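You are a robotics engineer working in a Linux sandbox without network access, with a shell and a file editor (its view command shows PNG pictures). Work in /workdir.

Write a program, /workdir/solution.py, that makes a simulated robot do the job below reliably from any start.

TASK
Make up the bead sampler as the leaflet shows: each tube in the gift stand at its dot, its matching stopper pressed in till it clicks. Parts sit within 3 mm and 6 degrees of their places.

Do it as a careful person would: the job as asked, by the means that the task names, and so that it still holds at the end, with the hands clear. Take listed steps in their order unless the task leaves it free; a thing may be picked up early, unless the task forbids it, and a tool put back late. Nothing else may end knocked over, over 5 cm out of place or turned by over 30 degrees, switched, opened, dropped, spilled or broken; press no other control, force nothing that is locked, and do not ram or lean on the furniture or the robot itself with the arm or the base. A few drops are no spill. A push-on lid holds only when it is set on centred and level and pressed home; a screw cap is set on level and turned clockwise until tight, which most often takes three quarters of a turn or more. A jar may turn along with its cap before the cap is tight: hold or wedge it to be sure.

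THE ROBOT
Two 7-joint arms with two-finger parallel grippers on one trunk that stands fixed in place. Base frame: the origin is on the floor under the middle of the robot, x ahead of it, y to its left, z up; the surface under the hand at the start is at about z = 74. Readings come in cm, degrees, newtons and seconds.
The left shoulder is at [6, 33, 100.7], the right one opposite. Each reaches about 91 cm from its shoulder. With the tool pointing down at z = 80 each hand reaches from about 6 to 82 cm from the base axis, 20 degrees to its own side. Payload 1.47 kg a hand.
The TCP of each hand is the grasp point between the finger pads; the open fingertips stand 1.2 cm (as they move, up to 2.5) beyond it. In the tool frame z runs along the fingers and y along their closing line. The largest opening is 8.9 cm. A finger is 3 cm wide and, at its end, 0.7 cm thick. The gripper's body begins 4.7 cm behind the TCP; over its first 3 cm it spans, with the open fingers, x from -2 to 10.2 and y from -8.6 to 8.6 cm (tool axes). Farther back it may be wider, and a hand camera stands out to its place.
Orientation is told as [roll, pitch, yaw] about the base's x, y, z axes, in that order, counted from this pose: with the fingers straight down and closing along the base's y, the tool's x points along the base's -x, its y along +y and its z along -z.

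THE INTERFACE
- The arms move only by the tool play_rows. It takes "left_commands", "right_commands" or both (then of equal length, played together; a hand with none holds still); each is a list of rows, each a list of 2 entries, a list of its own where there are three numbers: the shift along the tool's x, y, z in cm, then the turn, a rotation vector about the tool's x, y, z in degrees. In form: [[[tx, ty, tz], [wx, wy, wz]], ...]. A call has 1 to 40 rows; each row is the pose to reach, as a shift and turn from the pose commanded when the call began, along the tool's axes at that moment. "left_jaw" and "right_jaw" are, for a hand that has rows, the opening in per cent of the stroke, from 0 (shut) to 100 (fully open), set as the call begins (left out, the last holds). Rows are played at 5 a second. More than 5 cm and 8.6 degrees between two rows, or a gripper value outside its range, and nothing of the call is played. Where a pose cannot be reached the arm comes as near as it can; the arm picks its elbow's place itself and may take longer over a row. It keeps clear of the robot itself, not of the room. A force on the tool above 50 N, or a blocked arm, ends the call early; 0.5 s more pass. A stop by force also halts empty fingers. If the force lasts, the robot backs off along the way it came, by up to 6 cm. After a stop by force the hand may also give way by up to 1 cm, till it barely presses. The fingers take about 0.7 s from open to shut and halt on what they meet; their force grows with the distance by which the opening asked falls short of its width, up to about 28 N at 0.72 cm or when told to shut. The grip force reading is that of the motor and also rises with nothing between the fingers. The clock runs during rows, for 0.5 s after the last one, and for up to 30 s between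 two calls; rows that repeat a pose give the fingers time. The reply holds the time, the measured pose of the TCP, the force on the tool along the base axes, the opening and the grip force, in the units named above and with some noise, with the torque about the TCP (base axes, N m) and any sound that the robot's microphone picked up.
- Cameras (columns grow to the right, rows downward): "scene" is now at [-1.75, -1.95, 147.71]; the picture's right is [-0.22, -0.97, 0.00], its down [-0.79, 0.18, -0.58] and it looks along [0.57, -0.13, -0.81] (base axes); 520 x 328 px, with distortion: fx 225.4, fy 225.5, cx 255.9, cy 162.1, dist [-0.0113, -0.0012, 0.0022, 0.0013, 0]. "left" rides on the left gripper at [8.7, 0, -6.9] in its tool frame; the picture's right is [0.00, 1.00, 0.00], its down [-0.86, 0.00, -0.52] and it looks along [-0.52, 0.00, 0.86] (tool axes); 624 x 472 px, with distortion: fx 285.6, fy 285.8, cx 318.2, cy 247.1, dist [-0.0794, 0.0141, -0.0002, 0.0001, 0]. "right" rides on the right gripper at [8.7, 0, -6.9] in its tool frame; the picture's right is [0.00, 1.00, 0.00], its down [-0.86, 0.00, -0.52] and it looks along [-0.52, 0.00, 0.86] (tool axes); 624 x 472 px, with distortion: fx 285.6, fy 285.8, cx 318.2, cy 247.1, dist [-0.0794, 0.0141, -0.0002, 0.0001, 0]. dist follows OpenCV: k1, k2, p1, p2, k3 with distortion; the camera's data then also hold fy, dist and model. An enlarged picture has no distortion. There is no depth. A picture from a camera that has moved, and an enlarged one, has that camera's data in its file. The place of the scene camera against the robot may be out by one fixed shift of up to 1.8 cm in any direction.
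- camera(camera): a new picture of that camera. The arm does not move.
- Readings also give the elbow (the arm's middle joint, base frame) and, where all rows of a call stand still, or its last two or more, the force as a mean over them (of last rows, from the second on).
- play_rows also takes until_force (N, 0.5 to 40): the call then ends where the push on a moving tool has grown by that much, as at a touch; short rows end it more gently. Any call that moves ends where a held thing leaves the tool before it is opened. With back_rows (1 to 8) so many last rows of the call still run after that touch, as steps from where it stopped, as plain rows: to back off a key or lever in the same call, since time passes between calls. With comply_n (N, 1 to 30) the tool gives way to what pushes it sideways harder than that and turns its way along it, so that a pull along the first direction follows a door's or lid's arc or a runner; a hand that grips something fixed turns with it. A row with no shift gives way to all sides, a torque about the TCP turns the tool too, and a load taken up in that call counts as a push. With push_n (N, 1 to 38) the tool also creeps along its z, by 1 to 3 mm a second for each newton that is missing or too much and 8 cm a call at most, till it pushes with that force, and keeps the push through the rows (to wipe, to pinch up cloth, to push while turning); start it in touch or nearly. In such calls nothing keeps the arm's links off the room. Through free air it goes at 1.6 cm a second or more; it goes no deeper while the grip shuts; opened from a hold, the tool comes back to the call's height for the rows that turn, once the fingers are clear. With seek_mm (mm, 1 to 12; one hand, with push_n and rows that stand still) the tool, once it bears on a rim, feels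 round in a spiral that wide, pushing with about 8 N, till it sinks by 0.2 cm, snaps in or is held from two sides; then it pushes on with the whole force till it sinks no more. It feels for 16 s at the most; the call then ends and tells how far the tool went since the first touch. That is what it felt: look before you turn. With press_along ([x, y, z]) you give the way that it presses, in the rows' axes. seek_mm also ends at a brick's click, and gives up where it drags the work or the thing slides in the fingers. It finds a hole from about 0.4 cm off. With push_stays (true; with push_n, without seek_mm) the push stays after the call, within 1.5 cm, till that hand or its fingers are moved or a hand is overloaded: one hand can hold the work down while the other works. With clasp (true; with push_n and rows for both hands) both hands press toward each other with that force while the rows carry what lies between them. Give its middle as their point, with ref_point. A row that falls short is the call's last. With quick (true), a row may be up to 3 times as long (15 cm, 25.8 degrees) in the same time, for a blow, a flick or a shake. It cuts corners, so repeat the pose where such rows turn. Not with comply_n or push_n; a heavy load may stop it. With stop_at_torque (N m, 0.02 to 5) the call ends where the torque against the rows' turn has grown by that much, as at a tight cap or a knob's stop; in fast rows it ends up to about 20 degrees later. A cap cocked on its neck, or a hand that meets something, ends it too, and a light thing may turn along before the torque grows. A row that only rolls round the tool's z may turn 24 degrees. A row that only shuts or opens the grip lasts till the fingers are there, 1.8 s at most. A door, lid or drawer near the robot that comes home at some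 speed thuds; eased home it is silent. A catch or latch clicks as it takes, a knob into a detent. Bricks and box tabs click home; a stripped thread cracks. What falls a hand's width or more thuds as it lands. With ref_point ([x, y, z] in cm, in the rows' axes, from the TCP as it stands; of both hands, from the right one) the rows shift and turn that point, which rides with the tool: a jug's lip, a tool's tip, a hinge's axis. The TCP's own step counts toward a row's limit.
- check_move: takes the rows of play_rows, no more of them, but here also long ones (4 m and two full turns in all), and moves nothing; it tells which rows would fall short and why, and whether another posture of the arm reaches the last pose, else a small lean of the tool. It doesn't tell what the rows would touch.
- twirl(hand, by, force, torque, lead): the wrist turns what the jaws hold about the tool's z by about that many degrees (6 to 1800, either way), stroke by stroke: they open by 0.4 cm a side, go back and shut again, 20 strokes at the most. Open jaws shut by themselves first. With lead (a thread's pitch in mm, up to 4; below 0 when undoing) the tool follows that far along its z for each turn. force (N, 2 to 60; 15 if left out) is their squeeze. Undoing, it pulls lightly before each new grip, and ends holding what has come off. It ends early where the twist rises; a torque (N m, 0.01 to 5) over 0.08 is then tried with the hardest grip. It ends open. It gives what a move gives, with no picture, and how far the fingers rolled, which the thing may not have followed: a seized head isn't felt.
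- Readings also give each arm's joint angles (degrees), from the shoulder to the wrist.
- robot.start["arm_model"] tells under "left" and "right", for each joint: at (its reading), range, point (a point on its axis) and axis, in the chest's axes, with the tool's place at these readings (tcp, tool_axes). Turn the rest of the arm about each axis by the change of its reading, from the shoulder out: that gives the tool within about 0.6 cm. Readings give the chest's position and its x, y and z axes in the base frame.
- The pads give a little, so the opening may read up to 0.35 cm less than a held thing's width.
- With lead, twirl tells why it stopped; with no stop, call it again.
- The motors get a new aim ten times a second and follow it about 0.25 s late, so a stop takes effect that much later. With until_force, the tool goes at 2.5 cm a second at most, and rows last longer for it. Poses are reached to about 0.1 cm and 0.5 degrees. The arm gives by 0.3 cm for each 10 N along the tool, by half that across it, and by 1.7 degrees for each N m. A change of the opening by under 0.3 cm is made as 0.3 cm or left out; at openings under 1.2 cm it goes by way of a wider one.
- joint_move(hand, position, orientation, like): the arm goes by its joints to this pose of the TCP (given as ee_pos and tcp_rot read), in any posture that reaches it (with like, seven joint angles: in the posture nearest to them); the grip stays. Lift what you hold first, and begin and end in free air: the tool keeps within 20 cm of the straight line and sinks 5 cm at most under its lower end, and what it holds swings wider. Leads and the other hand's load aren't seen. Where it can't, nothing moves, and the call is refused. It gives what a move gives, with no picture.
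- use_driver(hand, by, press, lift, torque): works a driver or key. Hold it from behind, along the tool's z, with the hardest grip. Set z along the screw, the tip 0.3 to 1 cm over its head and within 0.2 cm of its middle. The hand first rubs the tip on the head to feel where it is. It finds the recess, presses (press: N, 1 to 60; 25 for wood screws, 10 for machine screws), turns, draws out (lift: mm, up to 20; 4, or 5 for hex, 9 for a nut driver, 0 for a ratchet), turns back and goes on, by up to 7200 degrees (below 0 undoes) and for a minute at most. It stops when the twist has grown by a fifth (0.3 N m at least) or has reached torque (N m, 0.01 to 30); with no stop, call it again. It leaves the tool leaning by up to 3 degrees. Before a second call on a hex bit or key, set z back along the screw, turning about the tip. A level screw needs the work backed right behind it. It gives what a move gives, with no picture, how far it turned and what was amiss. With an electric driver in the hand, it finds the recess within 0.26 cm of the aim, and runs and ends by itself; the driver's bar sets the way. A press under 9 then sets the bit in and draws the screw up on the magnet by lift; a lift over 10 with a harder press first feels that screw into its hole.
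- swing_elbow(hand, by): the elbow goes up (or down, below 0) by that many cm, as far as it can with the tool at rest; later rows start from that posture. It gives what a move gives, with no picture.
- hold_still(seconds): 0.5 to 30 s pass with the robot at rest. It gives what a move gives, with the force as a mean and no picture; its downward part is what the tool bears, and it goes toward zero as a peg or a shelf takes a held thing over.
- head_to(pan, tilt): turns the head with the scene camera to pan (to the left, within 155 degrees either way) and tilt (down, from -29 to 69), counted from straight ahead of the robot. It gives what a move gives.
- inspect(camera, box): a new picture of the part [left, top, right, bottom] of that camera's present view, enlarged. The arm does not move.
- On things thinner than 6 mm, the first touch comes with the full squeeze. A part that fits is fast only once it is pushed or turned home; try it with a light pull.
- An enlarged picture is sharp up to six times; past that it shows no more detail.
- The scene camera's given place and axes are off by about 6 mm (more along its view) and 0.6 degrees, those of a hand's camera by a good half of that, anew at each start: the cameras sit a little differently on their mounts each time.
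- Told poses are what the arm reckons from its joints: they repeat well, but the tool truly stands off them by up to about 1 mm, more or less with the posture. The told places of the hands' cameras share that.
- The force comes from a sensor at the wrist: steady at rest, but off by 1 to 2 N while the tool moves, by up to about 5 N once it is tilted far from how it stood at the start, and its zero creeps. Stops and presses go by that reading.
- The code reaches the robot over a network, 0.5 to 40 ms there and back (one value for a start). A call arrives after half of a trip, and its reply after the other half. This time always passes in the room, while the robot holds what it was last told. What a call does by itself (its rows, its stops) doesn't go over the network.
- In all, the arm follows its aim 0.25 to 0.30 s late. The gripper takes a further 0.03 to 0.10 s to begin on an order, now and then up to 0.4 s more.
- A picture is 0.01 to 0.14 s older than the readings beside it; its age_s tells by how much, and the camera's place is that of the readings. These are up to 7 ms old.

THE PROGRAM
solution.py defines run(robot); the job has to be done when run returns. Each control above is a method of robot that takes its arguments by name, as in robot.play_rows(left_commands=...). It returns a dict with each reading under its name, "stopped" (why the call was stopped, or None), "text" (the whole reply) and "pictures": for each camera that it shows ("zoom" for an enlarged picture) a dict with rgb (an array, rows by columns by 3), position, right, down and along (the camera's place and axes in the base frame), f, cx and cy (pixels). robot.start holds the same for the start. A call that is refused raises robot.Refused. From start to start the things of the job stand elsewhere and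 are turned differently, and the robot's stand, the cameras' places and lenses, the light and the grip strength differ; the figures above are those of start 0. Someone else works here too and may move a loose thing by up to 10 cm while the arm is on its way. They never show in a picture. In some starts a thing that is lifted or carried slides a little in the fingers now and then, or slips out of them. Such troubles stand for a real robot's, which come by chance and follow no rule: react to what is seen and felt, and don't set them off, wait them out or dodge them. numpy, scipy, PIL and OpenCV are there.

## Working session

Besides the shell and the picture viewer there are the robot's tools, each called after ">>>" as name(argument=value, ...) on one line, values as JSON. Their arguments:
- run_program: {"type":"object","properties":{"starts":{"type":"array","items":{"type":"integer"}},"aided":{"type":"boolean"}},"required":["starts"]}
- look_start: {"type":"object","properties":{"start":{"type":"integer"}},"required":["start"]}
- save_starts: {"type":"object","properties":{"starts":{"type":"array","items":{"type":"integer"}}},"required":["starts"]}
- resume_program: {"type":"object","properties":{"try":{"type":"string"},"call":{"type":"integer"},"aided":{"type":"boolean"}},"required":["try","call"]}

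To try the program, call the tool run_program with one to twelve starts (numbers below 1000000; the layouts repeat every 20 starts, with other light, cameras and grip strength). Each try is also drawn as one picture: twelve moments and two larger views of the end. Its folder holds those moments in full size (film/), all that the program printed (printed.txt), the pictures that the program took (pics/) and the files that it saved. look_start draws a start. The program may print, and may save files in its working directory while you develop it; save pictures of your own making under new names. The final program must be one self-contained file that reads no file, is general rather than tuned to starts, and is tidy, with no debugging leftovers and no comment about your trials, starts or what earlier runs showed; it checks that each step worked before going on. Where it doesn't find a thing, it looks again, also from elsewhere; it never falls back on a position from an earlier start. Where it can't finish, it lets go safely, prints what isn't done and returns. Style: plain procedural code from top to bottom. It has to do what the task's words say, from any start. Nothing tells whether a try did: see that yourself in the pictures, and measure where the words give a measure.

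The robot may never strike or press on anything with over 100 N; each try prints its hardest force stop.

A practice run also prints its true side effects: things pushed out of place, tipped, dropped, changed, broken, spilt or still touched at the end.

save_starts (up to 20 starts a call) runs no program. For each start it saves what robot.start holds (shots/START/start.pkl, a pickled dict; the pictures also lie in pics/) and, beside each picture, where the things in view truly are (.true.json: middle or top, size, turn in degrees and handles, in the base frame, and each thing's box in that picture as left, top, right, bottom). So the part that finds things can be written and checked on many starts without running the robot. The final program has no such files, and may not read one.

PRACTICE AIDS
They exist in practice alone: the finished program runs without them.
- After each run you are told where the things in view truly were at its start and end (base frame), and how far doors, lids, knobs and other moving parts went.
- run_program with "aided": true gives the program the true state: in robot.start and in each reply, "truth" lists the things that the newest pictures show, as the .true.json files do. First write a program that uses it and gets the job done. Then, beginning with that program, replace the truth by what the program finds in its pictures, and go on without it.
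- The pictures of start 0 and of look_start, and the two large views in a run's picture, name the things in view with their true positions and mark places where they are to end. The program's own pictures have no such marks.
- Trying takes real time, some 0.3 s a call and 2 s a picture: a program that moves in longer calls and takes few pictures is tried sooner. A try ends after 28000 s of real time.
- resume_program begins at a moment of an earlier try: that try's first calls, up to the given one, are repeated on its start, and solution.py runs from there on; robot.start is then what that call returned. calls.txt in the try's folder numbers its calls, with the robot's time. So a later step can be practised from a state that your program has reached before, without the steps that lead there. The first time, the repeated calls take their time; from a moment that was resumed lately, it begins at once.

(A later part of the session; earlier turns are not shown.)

```bash
cd /workdir && ls -la . src tmp runs | head -120 && cat src/a_head.py src/b_move.py
```

```text
.:
total 60
drwxr-xr-x  8 agent agent  4096 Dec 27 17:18 .
drwxr-xr-x 22 root  root   4096 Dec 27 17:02 ..
-rw-r--r--  1 agent agent  2666 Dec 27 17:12 lib0.py
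drwxr-xr-x  2 agent agent  4096 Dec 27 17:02 pics
drwxr-xr-x 17 agent agent  4096 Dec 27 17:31 runs
drwxr-xr-x 22 agent agent  4096 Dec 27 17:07 shots
-rw-r--r--  1 agent agent 22674 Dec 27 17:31 solution.py
drwxr-xr-x  2 agent agent  4096 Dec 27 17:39 src
drwxr-xr-x  3 agent agent  4096 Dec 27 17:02 start0
drwxr-xr-x  2 agent agent  4096 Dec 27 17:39 tmp

runs:
total 68
drwxr-xr-x 17 agent agent 4096 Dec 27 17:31 .
drwxr-xr-x  8 agent agent 4096 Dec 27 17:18 ..
drwxr-xr-x  3 agent agent 4096 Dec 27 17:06 002_start1
drwxr-xr-x  4 agent agent 4096 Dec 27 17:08 004_start19
drwxr-xr-x  4 agent agent 4096 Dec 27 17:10 005_start19
drwxr-xr-x  4 agent agent 4096 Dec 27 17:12 006_start1
drwxr-xr-x  4 agent agent 4096 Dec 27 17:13 007_start1
drwxr-xr-x  4 agent agent 4096 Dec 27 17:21 008_start7
drwxr-xr-x  4 agent agent 4096 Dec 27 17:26 009_start7
drwxr-xr-x  4 agent agent 4096 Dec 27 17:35 010_start0
drwxr-xr-x  4 agent agent 4096 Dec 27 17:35 010_start10
drwxr-xr-x  4 agent agent 4096 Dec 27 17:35 010_start18
drwxr-xr-x  4 agent agent 4096 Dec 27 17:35 010_start22
drwxr-xr-x  4 agent agent 4096 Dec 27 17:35 010_start25
drwxr-xr-x  4 agent agent 4096 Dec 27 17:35 010_start3
drwxr-xr-x  4 agent agent 4096 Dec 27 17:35 010_start34
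drwxr-xr-x  4 agent agent 4096 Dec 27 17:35 010_start8

src:
total 56
drwxr-xr-x 2 agent agent  4096 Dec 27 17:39 .
drwxr-xr-x 8 agent agent  4096 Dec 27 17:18 ..
-rw-r--r-- 1 agent agent  1868 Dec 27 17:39 a_head.py
-rw-r--r-- 1 agent agent  6982 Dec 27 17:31 aided.py
-rw-r--r-- 1 agent agent  5619 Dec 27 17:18 b_move.py
-rw-r--r-- 1 agent agent 14681 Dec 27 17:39 c_see.py
-rw-r--r-- 1 agent agent  8396 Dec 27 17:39 d_plan.py

tmp:
total 13072
drwxr-xr-x 2 agent agent    4096 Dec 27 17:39 .
drwxr-xr-x 8 agent agent    4096 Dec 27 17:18 ..
-rw-r--r-- 1 agent agent   88112 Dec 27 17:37 a.png
-rw-r--r-- 1 agent agent 2718656 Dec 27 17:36 b.png
-rw-r--r-- 1 agent agent    2427 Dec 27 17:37 chroma.py
-rw-r--r-- 1 agent agent     521 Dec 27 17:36 ds.py
-rw-r--r-- 1 agent agent    1324 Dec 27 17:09 geo.py
-rw-r--r-- 1 agent agent 2107030 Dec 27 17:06 m0.png
-rw-r--r-- 1 agent agent 2123085 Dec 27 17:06 m2.png
-rw-r--r-- 1 agent agent 2234160 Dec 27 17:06 m4.png
-rw-r--r-- 1 agent agent 1996133 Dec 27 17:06 m6.png
-rw-r--r-- 1 agent agent 2065564 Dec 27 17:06 m8.png
-rw-r--r-- 1 agent agent     562 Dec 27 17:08 mont.py
-rw-r--r-- 1 agent agent    1440 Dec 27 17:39 off.py
-rw-r--r-- 1 agent agent    1287 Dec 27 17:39 t1.py
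-rw-r--r-- 1 agent agent     904 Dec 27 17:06 tr.py
"""Bead sampler: five tubes into the gift stand at their dots, then a stopper into each.

Lengths are in cm and angles in degrees. A tool pose is (position, heading, lean): the
closing line is always level, and a positive lean lifts the hand's camera. A part is a
dict with its kind, colour, centre and axis (from its foot to its top).
"""
import cv2
import numpy as np
from scipy.optimize import least_squares
from scipy.spatial.transform import Rotation

COLOURS = ("red", "orange", "yellow", "green", "blue")
SIDE = {"left": 1, "right": -1}
UP = np.array([0.0, 0.0, 1.0])

# The table, and the board with its tube holders.
TABLE_Z = 74.0
BOARD_Z = TABLE_Z + 1.2
BOARD_HALF = (15.0, 34.0)
HOLDERS = ((6.5, 18.0), (6.5, 23.5), (6.5, 29.0), (-2.0, 20.75), (-2.0, 26.25))
HOLDER_Z = BOARD_Z + 2.4

# The stand, in its own frame: x from the dots to the holes, y along the row.
STAND_Z = BOARD_Z + 3.6
HOLE_FLOOR_Z = BOARD_Z + 0.8
ROW = 4.2 * np.arange(2.0, -3.0, -1.0)
HOLE_X, HOLE_RADIUS = 0.4, 1.18
DOT_X, DOT_Z, DOT_RADIUS = -2.7, BOARD_Z + 1.2, 0.7

# The parts, along their axes from their centres.
HALF = {"tube": 3.75, "stopper": 1.05}
WIDTH = {"tube": 2.2, "stopper": 2.4}
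GRIP_AT = {"tube": 2.4, "stopper": 0.45}
MOUTH_Z = HOLE_FLOOR_Z + 2 * HALF["tube"]
SEAT_Z = {"tube": HOLE_FLOOR_Z + HALF["tube"], "stopper": MOUTH_Z + 0.15}

LEAFLET_HALF, LEAFLET_SLOPE = 21.0, 0.36

# Per colour: its range of hues, and the least saturation and brightness of its beads.
HUES = {"red": (-14, 9, 0.2, 0.15), "orange": (12, 33, 0.27, 0.42), "yellow": (44, 75, 0.24, 0.4),
        "green": (105, 165, 0.1, 0.1), "blue": (205, 250, 0.12, 0.1)}
EDGE_SEEN = 0.1

STROKE = 8.9
CLEAR_Z = MOUTH_Z + 3.5
PARK = {"left": (30.0, 42.0, 104.0), "right": (28.0, -35.0, 104.0)}

state = {}


class Trouble(Exception):
    """A step did not work out; the caller looks again and retries."""


# ---------------------------------------------------------------- moving

def turn(axis, degrees):
    return Rotation.from_euler(axis, degrees, degrees=True).as_matrix()


def unit(vector):
    return vector / np.linalg.norm(vector)


def tool_axes(heading, lean):
    return turn("z", heading) @ np.diag([-1.0, 1.0, -1.0]) @ turn("y", lean)


def call(name, **arguments):
    """Runs one control and keeps its readings."""
    try:
        reply = getattr(state["robot"], name)(**arguments)
    except state["robot"].Refused as refusal:
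        raise Trouble(f"{name} was refused: {refusal}")
    if "left_ee_pos" in reply:
        state["reading"] = reply
    return reply


def read(hand, name):
    return np.array(state["reading"][f"{hand}_{name}"], float)


def tool_frame(hand):
    return read(hand, "ee_pos"), turn("xyz", read(hand, "tcp_rot")) @ tool_axes(0, 0)


def tool_pose(hand):
    """The measured pose, with the heading counted as the wrist is really wound."""
    position, axes = tool_frame(hand)
    heading = np.degrees(np.arctan2(-axes[0, 1], axes[1, 1]))
    wound = bearing(hand, position) + SIDE[hand] * (read(hand, "joint angles")[6] + 180)
    heading += 360 * round((wound - heading) / 360)
    return position, heading, np.degrees(np.arctan2(axes[2, 0], -axes[2, 2]))


def shoulder(hand):
    return np.array(state["robot"].start["arm_model"][hand]["point"][0]) + state["reading"]["chest position"]


def bearing(hand, position):
    away = position - shoulder(hand)
    return np.degrees(np.arctan2(away[1], away[0]))


def raised(pose, height):
    return pose[0] + height * UP, pose[1], pose[2]


def between(start, end, step, turn_step):
    """Evenly spaced poses after start, up to end."""
    swing = np.hypot(end[1] - start[1], end[2] - start[2])
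    count = int(max(np.linalg.norm(end[0] - start[0]) / step, swing / turn_step)) + 1
    return [tuple(a + (b - a) * k / count for a, b in zip(start, end)) for k in range(1, count + 1)]


def as_rows(hand, poses):
    position, axes = tool_frame(hand)
    return [[(axes.T @ (pose[0] - position)).tolist(),
             Rotation.from_matrix(axes.T @ tool_axes(*pose[1:])).as_rotvec(degrees=True).tolist()]
            for pose in poses]


def play(hand, rows, gap=None, **options):
    if gap is not None:
        options[f"{hand}_jaw"] = min(100.0, 100.0 * gap / STROKE)
    return call("play_rows", **{f"{hand}_commands": rows}, **options)


def move(hand, *goals, gap=None, step=3.5):
    """Moves through free air by way of the goals and checks that the hand got there."""
    poses = []
    for start, end in zip((tool_pose(hand),) + goals, goals):
        poses += between(start, end, step, 7.5)
    for first in range(0, len(poses), 22):
        chunk = poses[first:first + 22]
        reply = play(hand, as_rows(hand, chunk + chunk[-1:]), gap)
        if reply["stopped"]:
            raise Trouble(f"the {hand} hand was {reply['stopped']}")
    position, heading, lean = tool_pose(hand)
    goal = goals[-1]
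    if np.linalg.norm(position - goal[0]) > 1.0 or np.hypot(heading - goal[1], lean - goal[2]) > 4:
        raise Trouble(f"the {hand} hand fell short of its pose")


def lower(hand, goal, force, step=0.25):
    """Moves gently to the goal; tells whether a touch ended the move."""
    poses = between(tool_pose(hand), goal, step, 2.0)
    for first in range(0, len(poses), 39):
        chunk = poses[first:first + 39]
        if play(hand, as_rows(hand, chunk + chunk[-1:]), until_force=force)["stopped"]:
            return True
    return False


def set_fingers(hand, gap):
    play(hand, [[[0, 0, 0], [0, 0, 0]]] * 4, gap)
    return float(read(hand, "finger_gap"))


def route(start, end, hang=0.0):
    """The way from one pose to another, high over all parts; hang is a load's reach below the TCP."""
    height = CLEAR_Z + max(hang, 3.0)
    ends = [raised(pose, max(0.0, height - pose[0][2])) for pose in (start, end)]
    if hang == 0 and abs(end[1] - start[1]) > 40 and max(abs(start[2]), abs(end[2])) > 32:
        middle = (ends[0][0] + ends[1][0]) / 2, (start[1] + end[1]) / 2, 0.0
        return [ends[0], middle, ends[1], end]
    return ends + [end]


def can_follow(hand, goals):
    """Asks the robot whether the arm gets through these poses from where it is."""
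    poses = []
    for start, end in zip([tool_pose(hand)] + goals, goals):
        poses += between(start, end, 60.0, 50.0)
    try:
        return "would fall short" not in call("check_move", **{f"{hand}_commands": as_rows(hand, poses)})["text"]
    except Trouble:
        return False


def park(hand):
    """Takes the hand out of the way, with its elbow high and away from the wall."""
    pose = tool_pose(hand)
    if pose[0][2] < CLEAR_Z + 3:
        move(hand, raised(pose, CLEAR_Z + 3.5 - pose[0][2]))
    position, heading = np.array(PARK[hand]), SIDE[hand] * 90.0
    if state["busy"] == hand:
        move(hand, *route(tool_pose(hand), (position, heading, 0.0)))
        state["busy"] = None
    towards = -SIDE[hand] * bearing(hand, position)
    reply = call("joint_move", hand=hand, position=position.tolist(), orientation=[0.0, 0.0, heading],
                 like=[towards, -40.0, 0.0, 145.0, 0.0, 75.0, towards - 90.0])
    if reply["stopped"]:
        raise Trouble(f"the {hand} hand was {reply['stopped']}")


def take_turn(hand):
    """Only one hand is over the board at a time."""
    if state["busy"] not in (None, hand):
        park(state["busy"])
    state["busy"] = hand


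def travel(hand, goal, gap=None, hang=0.0):
    take_turn(hand)
    move(hand, *route(tool_pose(hand), goal, hang), gap=gap)
```

```bash
cd /workdir && cat src/c_see.py src/d_plan.py
```

```text
# ---------------------------------------------------------------- pictures

def mount_corrected(position, axes, error):
    """A camera's place and axes (right, down, along) with its mounting error taken out."""
    return position + error[:3] @ axes, Rotation.from_rotvec(error[3:], degrees=True).as_matrix() @ axes


def make_view(camera, picture):
    """A picture without distortion or colour cast, with its camera's data and the fingers masked."""
    f, cx, cy = picture["f"], picture["cx"], picture["cy"]
    rgb = np.asarray(picture["rgb"], np.float32)
    if "dist" in picture:
        lens = np.array([[f, 0, cx], [0, picture["fy"], cy], [0, 0, 1]])
        rgb = cv2.undistort(rgb, lens, np.asarray(picture["dist"], float), None,
                            np.array([[f, 0, cx], [0, f, cy], [0, 0, 1]]))
    told = np.array(picture["position"], float), np.array([picture[k] for k in ("right", "down", "along")], float)
    view = {"camera": camera, "rgb": rgb, "told": told, "f": f, "middle": np.array([cx, cy]), "maps": {}}
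    view["position"], view["axes"] = mount_corrected(*told, state["mount"][camera])
    view["free"] = np.ones(rgb.shape[:2], np.float32)
    if camera in SIDE:
        view["tool"] = position, axes = tool_frame(camera)
        inner = float(read(camera, "finger_gap")) / 2
        back = 1.3 * (max(0.0, inner - 1.3) / 3.15) ** 2
        for side in (1, -1):
            for ys, zs in (((inner, inner + 1.4), (-1.6, 2.6)), ((inner - 0.5, inner + 5.2), (-4.0, -1.6))):
                corners = box_points((-1.6, 1.6), ys, zs, 99) * (1, side, 1) - (0, 0, back)
                pixels = project(view, position + corners @ axes.T).clip(-9000, 9000).astype(np.int32)
                cv2.fillConvexPoly(view["free"], cv2.convexHull(pixels), 0)
    return view


def look(camera):
    return make_view(camera, call("camera", camera=camera)["pictures"][camera])


def look_closely(hand, points, margin):
    """An enlarged picture of these points, with that margin around them."""
    lens = state["robot"].start["pictures"][hand]
    position, axes = tool_frame(hand)
    whole = {"position": position + axes @ state["lens"][hand][0], "axes": state["lens"][hand][1] @ axes.T,
             "f": lens["f"], "middle": np.array([lens["cx"], lens["cy"]])}
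    points = np.atleast_2d(points)
    pixels = project(whole, np.vstack([points + step * whole["axes"][k] for k in (0, 1) for step in (-margin, margin)]))
    size = np.array(lens["rgb"].shape[1::-1], float)
    half = size / 2 * np.clip((np.ptp(pixels, axis=0) / size).max(), 0.2, 0.95)
    middle = np.clip((pixels.min(0) + pixels.max(0)) / 2, half, size - half)
    box = [int(value) for value in (*(middle - half), *(middle + half))]
    return make_view(hand, call("inspect", camera=hand, box=box)["pictures"]["zoom"])


def project(view, points):
    seen = (points - view["position"]) @ view["axes"].T
    return view["middle"] + view["f"] * seen[..., :2] / seen[..., 2:].clip(0.5)


def sample(image, pixels):
    """The image's values at pixels of any shape; zero outside the picture."""
    flat = pixels.reshape(-1, 2).astype(np.float32)
    grid = np.resize(flat, (-(-len(flat) // 1024), 1024, 2))
    values = cv2.remap(image, grid, None, cv2.INTER_LINEAR).reshape(-1, *image.shape[2:])
    return values[:len(flat)].reshape(*pixels.shape[:-1], *image.shape[2:])


def pixels_per_cm(view, point):
    return view["f"] / max(3.0, (point - view["position"]) @ view["axes"][2])


def blurred(image, sigma):
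    return cv2.GaussianBlur(image, (0, 0), max(0.3, min(sigma, 12.0)))


def balanced(view):
    """The picture with the board's felt as white."""
    if "balanced" not in view["maps"]:
        view["maps"]["balanced"] = blurred(view["rgb"], 0.8) / state["white"][view["camera"]]
    return view["maps"]["balanced"]


def ramp(values, low, high):
    return ((values - low) / (high - low)).clip(0, 1)


def colour_map(view, kind, colour):
    """From 0 to 1: how well each pixel fits the beads, or the stopper and dot, of this colour."""
    if (kind, colour) not in view["maps"]:
        if "hsv" not in view["maps"]:
            view["maps"]["hsv"] = cv2.split(cv2.cvtColor(balanced(view), cv2.COLOR_RGB2HSV))
        hue, saturation, value = view["maps"]["hsv"]
        low, high, faint, dark = HUES[colour]
        past = (hue - (low + high) / 2 + 180) % 360 - 180
        if kind == "stopper":
            faint, dark = 0.42, 0.7 * dark
        view["maps"][kind, colour] = (ramp((high - low) / 2 - abs(past), -3, 3) * ramp(saturation, faint, faint + 0.14)
                                      * ramp(value, dark, dark + 0.12) * view["free"])
    return view["maps"][kind, colour]


def edge_map(view, sigma):
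    """Edge strength as a vector at twice the edge's angle, so that light and dark sides count alike."""
    maps = view["maps"]
    if "edges" not in maps:
        image = np.log(blurred(view["rgb"], 1.1) + 25)
        du, dv = (cv2.Sobel(image, cv2.CV_32F, *order, scale=1 / 8) for order in ((1, 0), (0, 1)))
        uu, vv, uv = (du * du).mean(2), (dv * dv).mean(2), (du * dv).mean(2)
        maps["edges"] = np.dstack([uu - vv, 2 * uv]) * (4.0 / (uu + vv + 2e-4) ** 0.7)[..., None]
    level = int(round(np.log2(max(sigma, 0.5))))
    if level not in maps:
        maps[level] = blurred(maps["edges"], 2.0 ** level) * 1.3 ** max(level, 0)
    return maps[level]


def edge_fit(view, points, tangents, blur):
    """How strongly the picture has edges at these outline points, running along these tangents."""
    pixels = project(view, points)
    along = project(view, points + 0.05 * tangents) - pixels
    du, dv = along[..., 0], along[..., 1]
    edges = sample(edge_map(view, blur * pixels_per_cm(view, points.reshape(-1, 3)[0])), pixels)
    return (edges[..., 0] * (dv * dv - du * du) - edges[..., 1] * 2 * du * dv) / (du * du + dv * dv + 1e-6)


def search(score, guess, spread, blur=0.2, rounds=12, count=400):
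    """Finds the best values near the guess by ever narrower sampling; score(tries, blur) rates each row."""
    dice = np.random.default_rng(1)
    best, shape = np.array(guess, float), np.diag(np.array(spread, float))
    for step in range(rounds):
        tries = best + dice.standard_normal((count * (3 if step == 0 else 1), len(best))) @ shape.T
        tries[0] = best
        values = score(tries, blur * (0.015 / blur) ** min(1.0, step / (rounds - 4)))
        order = np.argsort(-values)
        best = tries[order[0]]
        near = tries[order[:count // 14]] - best
        shape = np.linalg.cholesky(0.75 * near.T @ near / len(near) + 0.1 * shape @ shape.T + 1e-10 * np.eye(len(best)))
    return best, values[order[0]]


# ---------------------------------------------------------------- the board, the leaflet and the stand

def placed(poses, points):
    """Points of a thing's own frame in the base frame, for one or many poses (x, y, yaw)."""
    poses, points = np.asarray(poses, float)[..., None, :], np.asarray(points, float)
    cos, sin = np.cos(np.radians(poses[..., 2])), np.sin(np.radians(poses[..., 2]))
    x, y, z = np.atleast_2d(points).T
    result = np.stack([poses[..., 0] + cos * x - sin * y, poses[..., 1] + sin * x + cos * y, z + 0 * cos], -1)
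    return result[..., 0, :] if points.ndim == 1 else result


def frame_points(half_x, half_y, z):
    """Points round a rectangle."""
    xs, ys = np.linspace(-1, 1, 12)[1:-1], np.linspace(-1, 1, 22)[1:-1]
    return np.array([(x * half_x, side * half_y, z) for x in xs for side in (-1, 1)]
                    + [(side * half_x, y * half_y, z) for y in ys for side in (-1, 1)])


def greyness(view):
    """Higher on felt and paper than on wood."""
    if "grey" not in view["maps"]:
        rgb = blurred(view["rgb"], 1.0) + 10
        view["maps"]["grey"] = np.log(rgb[..., 2] / rgb[..., 0])
    return view["maps"]["grey"]


def contrast(views, image_of, poses, inner, outer, most):
    """How much the image is higher at a thing's inner points than at the outer ones paired with them."""
    total = 0.0
    for view in views:
        pixels = [project(view, placed(poses, points)) for points in (inner, outer)]
        both = sample(view["free"], pixels[0]) * sample(view["free"], pixels[1])
        step = sample(image_of(view), pixels[0]) - sample(image_of(view), pixels[1])
        total = total + (both * step.clip(-most, most)).mean(-1) / most
    return total / len(views)


def find_board(views, guess, spread):
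    """The board's pose from the rim of its felt, and how clearly that shows."""
    def score(poses, blur):
        band = 0.25 + blur
        inner = frame_points(*(np.array(BOARD_HALF) - 0.5 - band), BOARD_Z)
        outer = frame_points(*(np.array(BOARD_HALF) - 0.5 + band), BOARD_Z)
        return contrast(views, greyness, poses, inner, outer, 0.15)
    return search(score, guess, spread, blur=max(spread[:2]) / 2, count=600)


def find_leaflet(view, board):
    """The pose of the middle of the leaflet's front foot, and how clearly that shows."""
    def score(poses, blur):
        band = 0.7 + blur
        sides = [(rise, side) for rise in np.linspace(2, 9, 8) for side in (-1, 1)]
        foot = np.linspace(-19, 19, 16)
        inner = [(LEAFLET_SLOPE * band, y, TABLE_Z + band) for y in foot]
        inner += [(LEAFLET_SLOPE * rise, side * (LEAFLET_HALF - band), TABLE_Z + rise) for rise, side in sides]
        outer = [(-min(band, 1.2), y, TABLE_Z) for y in foot]
        outer += [(LEAFLET_SLOPE * rise, side * (LEAFLET_HALF + band), TABLE_Z + rise) for rise, side in sides]
        return contrast([view], greyness, poses, inner, outer, 0.25)
    return search(score, (*placed(board, (20.0, 0, 0))[:2], board[2]), (2.5, 9.0, 5.0), blur=2.0, count=600)


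def take_white(views, board):
    """Notes the colour of the felt as this camera sees it."""
    felt = placed(board, box_points((-13, 13), (-32, 32), (BOARD_Z, BOARD_Z), 1.5))
    colours = []
    for view in views:
        pixels = project(view, felt)
        colours.append(sample(blurred(view["rgb"], 2.0), pixels)[sample(view["free"], pixels) > 0.99])
    colours = np.vstack(colours)
    colours = colours[(colours.max(1) < 250) & (colours[:, 1] > 0.7 * np.median(colours[:, 1]))]
    if len(colours) < 30:
        raise Trouble("the board is not in view")
    state["white"][views[0]["camera"]] = (np.median(colours / colours[:, 1:2], axis=0)
                                          * np.median(colours[:, 1])).astype(np.float32)


def stand_marks():
    """The centres and radii of the five dots and the five holes."""
    return (np.array([(DOT_X, y, DOT_Z) for y in ROW] + [(HOLE_X, y, STAND_Z) for y in ROW]),
            np.repeat([DOT_RADIUS, HOLE_RADIUS], len(ROW)))


def circle(count):
    """Points and tangents of the level unit circle."""
    angles = np.linspace(0, 2 * np.pi, count, endpoint=False)
    points = np.stack([np.cos(angles), np.sin(angles), 0 * angles], -1)
    return points, np.cross(UP, points)


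def fit_stand(views, guess, spread=(0.3, 0.3, 1.0)):
    """The stand's pose from the outlines of its dots and holes, and how many of these fit."""
    centres, radii = stand_marks()
    ring, tangents = circle(20)
    points = (centres[:, None] + radii[:, None, None] * ring).reshape(-1, 3)
    tangents = np.tile(tangents, (len(radii), 1))

    def fits(poses, blur):
        outline, along = placed(poses, points), placed(poses * (0, 0, 1), tangents)
        return np.array([edge_fit(view, outline, along, blur) for view in views])

    pose, _ = search(lambda poses, blur: fits(poses, blur).mean((0, 2)), guess, spread,
                     blur=max(0.1, spread[0] / 2), count=250)
    marks = fits(pose, 0.02).reshape(len(views), len(radii), -1)
    return pose, int((np.percentile(marks, 35, axis=2).max(0) > EDGE_SEEN).sum())


def find_stand(views):
    """Searches the board for the dark stand, and reads the order of its dots."""
    def darkness(view):
        return ramp(balanced(view)[..., 1], 0.6, 0.35)

    def score(poses, blur):
        band = 0.8 + blur
        inner, outer = frame_points(3.0, 10.5, DOT_Z), frame_points(4.2 + band, 11.8 + band, DOT_Z)
        return contrast(views, darkness, poses, inner, outer, 1.0)

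    rough, _ = search(score, state["board"], (7.0, 10.0, 30.0), blur=2.0, count=700)
    options = []
    for half_turn in (0, 180):
        pose, marks = fit_stand(views, rough + (0, 0, half_turn), (0.8, 0.6, 2.5))
        dots = placed(pose, stand_marks()[0][:len(ROW)])
        tints = np.array([sum(sample(colour_map(view, "tube", colour), project(view, dots)) for view in views)
                          for colour in COLOURS])
        order = [COLOURS[k] for k in tints.argmax(0)]
        if len(set(order)) == len(COLOURS) and marks >= 4:
            options.append((marks, pose, order))
    if not options:
        raise Trouble("the gift stand is not to be seen")
    _, state["stand"], state["order"] = max(options, key=lambda option: option[0])


def calibrate(hand, views):
    """Finds how the hand's camera sits on its mount, from views of the stand at several headings."""
    centres, radii = stand_marks()
    ring, tangents = circle(32)
    sightings = []
    for view in views:
        rough, _ = fit_stand([view], state["stand"], (0.6, 0.6, 1.5))
        for centre, radius in zip(centres, radii):
            outline = placed(rough, centre) + radius * ring

            def fits(shifts, blur):
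                return edge_fit(view, outline + shifts[..., None, :] @ np.eye(2, 3), tangents, blur)

            shift, _ = search(lambda shifts, blur: fits(shifts, blur).mean(-1), (0, 0), (0.08, 0.08),
                              blur=0.05, rounds=7, count=90)
            if np.percentile(fits(shift, 0.02), 20) > EDGE_SEEN:
                sightings.append((view, centre, project(view, placed(rough, centre) + (*shift, 0))))

    def misfit(values):
        errors = [values[:3] / 0.5, values[3:6] / 0.5, values[9:] / 0.08]
        for view, centre, pixel in sightings:
            position, axes = mount_corrected(*view["told"], values[:6])
            point = placed(values[6:9], centre) + values[9] * UP
            seen = project({**view, "position": position, "axes": axes}, point)
            errors.append((seen - pixel) / pixels_per_cm(view, point) / 0.02)
        return np.concatenate(errors)

    result = least_squares(misfit, np.r_[np.zeros(6), state["stand"], 0.0], loss="soft_l1")
    if len(sightings) < 12 or np.median(abs(result.fun[7:])) > 2.0:
        raise Trouble(f"the {hand} camera could not be checked against the stand")
    state["mount"][hand], state["stand"] = result.x[:6], result.x[6:9]
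    state["debug"] = sightings, result


# ---------------------------------------------------------------- planning

def box_points(xs, ys, zs, pitch):
    sides = [np.linspace(a, b, int(abs(b - a) / pitch) + 2) for a, b in (xs, ys, zs)]
    return np.stack(np.meshgrid(*sides), -1).reshape(-1, 3)


def hand_points(gap):
    """Points on the fingers, and on the rest of the hand and wrist, in the tool frame."""
    inner = gap / 2
    pad = np.vstack([box_points((-1.5, 1.5), (inner, inner + 0.7), (-1.5, 2.5), 0.75),
                     box_points((-0.8, 0.8), (inner + 1.35, inner + 1.35), (-1.5, 1.6), 0.8)])
    rest = [box_points((-1.3, 1.3), (inner + out, inner + out), (back, back), 0.9)
            for out, back in ((0.7, -1.6), (1.7, -1.8), (2.8, -2.8), (4.0, -3.5), (5.2, -4.2))]
    rest += [box_points((-2.1, 2.1), (0, 5.3), (-4.7, -4.7), 1.1),
             box_points((-3.0, 3.0), (0, 5.3), (-12, -8), 2.0),
             box_points((-5.7, -5.7), (0, 1.5), (-12.5, -8.4), 1.5),
             box_points((7.3, 9.5), (0, 1.5), (-7.4, -6.2), 1.2),
             box_points((11.0, 11.0), (0, 1.5), (-10, -8.2), 1.5),
             box_points((-5.0, 5.0), (0, 5.0), (-30, -17), 5.0)]
    return [np.vstack([half, half * (1, -1, 1)]) for half in (pad, np.vstack(rest))]


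def prisms(without):
    """All that stands on the table, as rows of x, y, yaw, half length, half width, rounding, top."""
    board, stand = state["board"], state["stand"]
    rows = [(*(board + holder), 0, 2.0, 2.0, 0, HOLDER_Z) for holder in HOLDERS]
    rows.append((*stand, 3.9, 11.5, 0, DOT_Z))
    rows.append((*placed(stand, (HOLE_X, 0, 0))[:2], stand[2], 2.0, 11.5, 0, STAND_Z))
    for key, part in state["parts"].items():
        if key != without:
            half, radius, axis = HALF[part["kind"]], WIDTH[part["kind"]] / 2, part["axis"]
            level = np.hypot(axis[0], axis[1])
            rows.append((*part["centre"][:2], np.degrees(np.arctan2(axis[1], axis[0])), half * level, 0, radius,
                         part["centre"][2] + half * abs(axis[2]) + radius * level))
    return np.array(rows)


def prism_distance(points, rows):
    offset = points[:, None, :2] - rows[:, :2]
    cos, sin = np.cos(np.radians(rows[:, 2])), np.sin(np.radians(rows[:, 2]))
    along = abs(offset[..., 0] * cos + offset[..., 1] * sin) - rows[:, 3]
    across = abs(offset[..., 1] * cos - offset[..., 0] * sin) - rows[:, 4]
    beside = np.hypot(along.clip(0), across.clip(0)) + np.maximum(along, across).clip(None, 0) - rows[:, 5]
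    above = points[:, None, 2] - rows[:, 6]
    return (np.hypot(beside.clip(0), above.clip(0)) + np.maximum(beside, above).clip(None, 0)).min()


def clearance(pose, points, rows):
    """How far the hand stays from all things; the fingertips may come close to table and board."""
    axes = tool_axes(*pose[1:])
    fingers, rest = (pose[0] + cloud @ axes.T for cloud in points)
    every = np.vstack([fingers, rest])
    board = np.array([(*state["board"], 0, *BOARD_HALF, 0, BOARD_Z), (0, 0, 0, 500, 500, 0, TABLE_Z)])
    leaflet = state["board"][0] + BOARD_HALF[0] + 1.0 + 0.36 * (every[:, 2] - TABLE_Z) - every[:, 0]
    wall = every[:, 1] - (state["board"][1] - 56.0)
    return min(prism_distance(every, rows), 6 * prism_distance(fingers, board),
               prism_distance(rest, board) - 0.3, leaflet.min(), wall.min())


def strain(hand, pose):
    """0 for an easy pose, more towards the end of the reach or of the wrist's turn; None if beyond."""
    axes, base = tool_axes(*pose[1:]), shoulder(hand)
    wrist = pose[0] - 24.7 * axes[:, 2]
    elbow = (base + wrist) / 2 + UP * np.sqrt(max(4.0, 32.5 ** 2 - (np.linalg.norm(wrist - base) - 7.6) ** 2 / 4))
    inward = axes.T @ (elbow - wrist)
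    stretch = np.linalg.norm(wrist + 7.6 * axes[:, :2] @ unit(inward[:2]) - base)
    twist = abs(np.degrees(np.arctan2(inward[1], -inward[0])))
    bend = np.degrees(np.arccos(-unit(inward)[2]))
    wound = abs(SIDE[hand] * (pose[1] - bearing(hand, pose[0])) - 180)
    if not 18 < stretch < 63.3 or twist > 160 or wound > 170 or not 15 < bend < 125:
        return None
    return max(0.0, stretch - 59) / 4 + max(0.0, twist - 130) / 30


def pose_cost(hand, pose, points, rows):
    """What speaks against working at this pose; None if it will not do."""
    strains = [strain(hand, pose), strain(hand, raised(pose, max(0.0, CLEAR_Z + 6 - pose[0][2])))]
    room = -1 if None in strains else clearance(pose, points, rows)
    return None if room < 0.25 else max(strains) + 4 * max(0.0, 1.1 - room)


def headings(hand, step=15):
    return SIDE[hand] * np.arange(-30.0, 331.0, step)


def held_as(pose, centre, axis):
    """A part's place in the hand: its centre's x and z, and its axis's angle from the tool's -z to its x."""
    axes = tool_axes(*pose[1:])
    inside, along = axes.T @ (centre - pose[0]), axes.T @ axis
    return np.array([inside[0], inside[2], np.degrees(np.arctan2(along[0], -along[2]))])


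def pose_for(hold, centre, heading, tip=0.0):
    """The tool pose that puts a held part's centre there, its axis tipped that far from upright."""
    lean = hold[2] - tip
    return centre - tool_axes(heading, lean) @ (hold[0], 0.0, hold[1]), heading, lean


def open_gap(kind):
    return WIDTH[kind] + 1.3


def grasps(hand, part, lean):
    """The clear grasps of a part at one lean, as (cost, pose), the best first."""
    kind, axis = part["kind"], part["axis"]
    options = headings(hand)
    if abs(axis[2]) < 0.995:
        options = np.degrees(np.arctan2(axis[1], axis[0])) + np.arange(-540.0, 541.0, 180.0)
    points, rows = hand_points(open_gap(kind)), prisms((kind, part["colour"]))
    target = part["centre"] + GRIP_AT[kind] * axis
    found = []
    for heading in options:
        for shallow, depth in enumerate(np.arange(1.2 if kind == "tube" else 1.8, 2.25, 0.2)):
            across = -np.sign(lean) * min(0.6, abs(lean) / 50) * (depth > 1.9)
            pose = target - tool_axes(heading, lean) @ (across, 0.0, depth), heading, lean
            cost = pose_cost(hand, pose, points, rows)
            if cost is not None:
                found.append((cost + 0.2 * shallow, pose))
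    return sorted(found, key=lambda option: option[0])


def placings(hand, part, hold, centre, tip=0.0):
    """The clear poses that put a held part at the centre, as (cost, pose), the best first."""
    points, rows = hand_points(WIDTH[part["kind"]] + 0.9), prisms((part["kind"], part["colour"]))
    if part["kind"] == "stopper":
        rows = rows[np.linalg.norm(rows[:, :2] - centre[:2], axis=1) > 0.39]
    found = []
    for heading in headings(hand):
        pose = pose_for(hold, centre, heading, tip)
        cost = pose_cost(hand, pose, points, rows)
        if cost is not None:
            found.append((cost + abs(SIDE[hand] * heading - 90) / 300, pose))
    return sorted(found, key=lambda option: option[0])


def seat_of(part):
    """Where the part's centre has to end."""
    return placed(state["stand"], (HOLE_X, ROW[state["order"].index(part["colour"])], SEAT_Z[part["kind"]]))


def hang_of(part):
    return 7.5 if part["kind"] == "tube" else 4.0


def first_that_works(plans, part):
    """The cheapest (cost, hand, grasp, placing) whose whole way the robot can follow."""
    for _, hand, grasp, placing in sorted(plans, key=lambda plan: plan[0])[:25]:
        take_turn(hand)
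        if can_follow(hand, route(tool_pose(hand), grasp) + route(grasp, placing, hang_of(part))):
            return hand, grasp, placing
    return None


def plan_to_seat(part):
    """A hand, a grasp and a placing that bring the part straight to its seat, or None."""
    plans = []
    usual = "left" if part["centre"][1] > state["stand"][1] else "right"
    for lean in sorted(np.arange(-35.0, 66.0, 5.0), key=abs):
        for hand in SIDE:
            extra = abs(lean) / 12 + (hand != usual)
            if plans and extra > min(plan[0] for plan in plans) + 1.5:
                continue
            for grasp_cost, grasp in grasps(hand, part, lean)[:3]:
                hold = held_as(grasp, part["centre"], part["axis"])
                if -36 < hold[2] < 66:
                    for cost, placing in placings(hand, part, hold, seat_of(part))[:2]:
                        plans.append((extra + grasp_cost + cost + abs(hold[2]) / 12
                                      + abs(placing[1] - grasp[1]) / 300, hand, grasp, placing))
    return first_that_works(plans, part)
```

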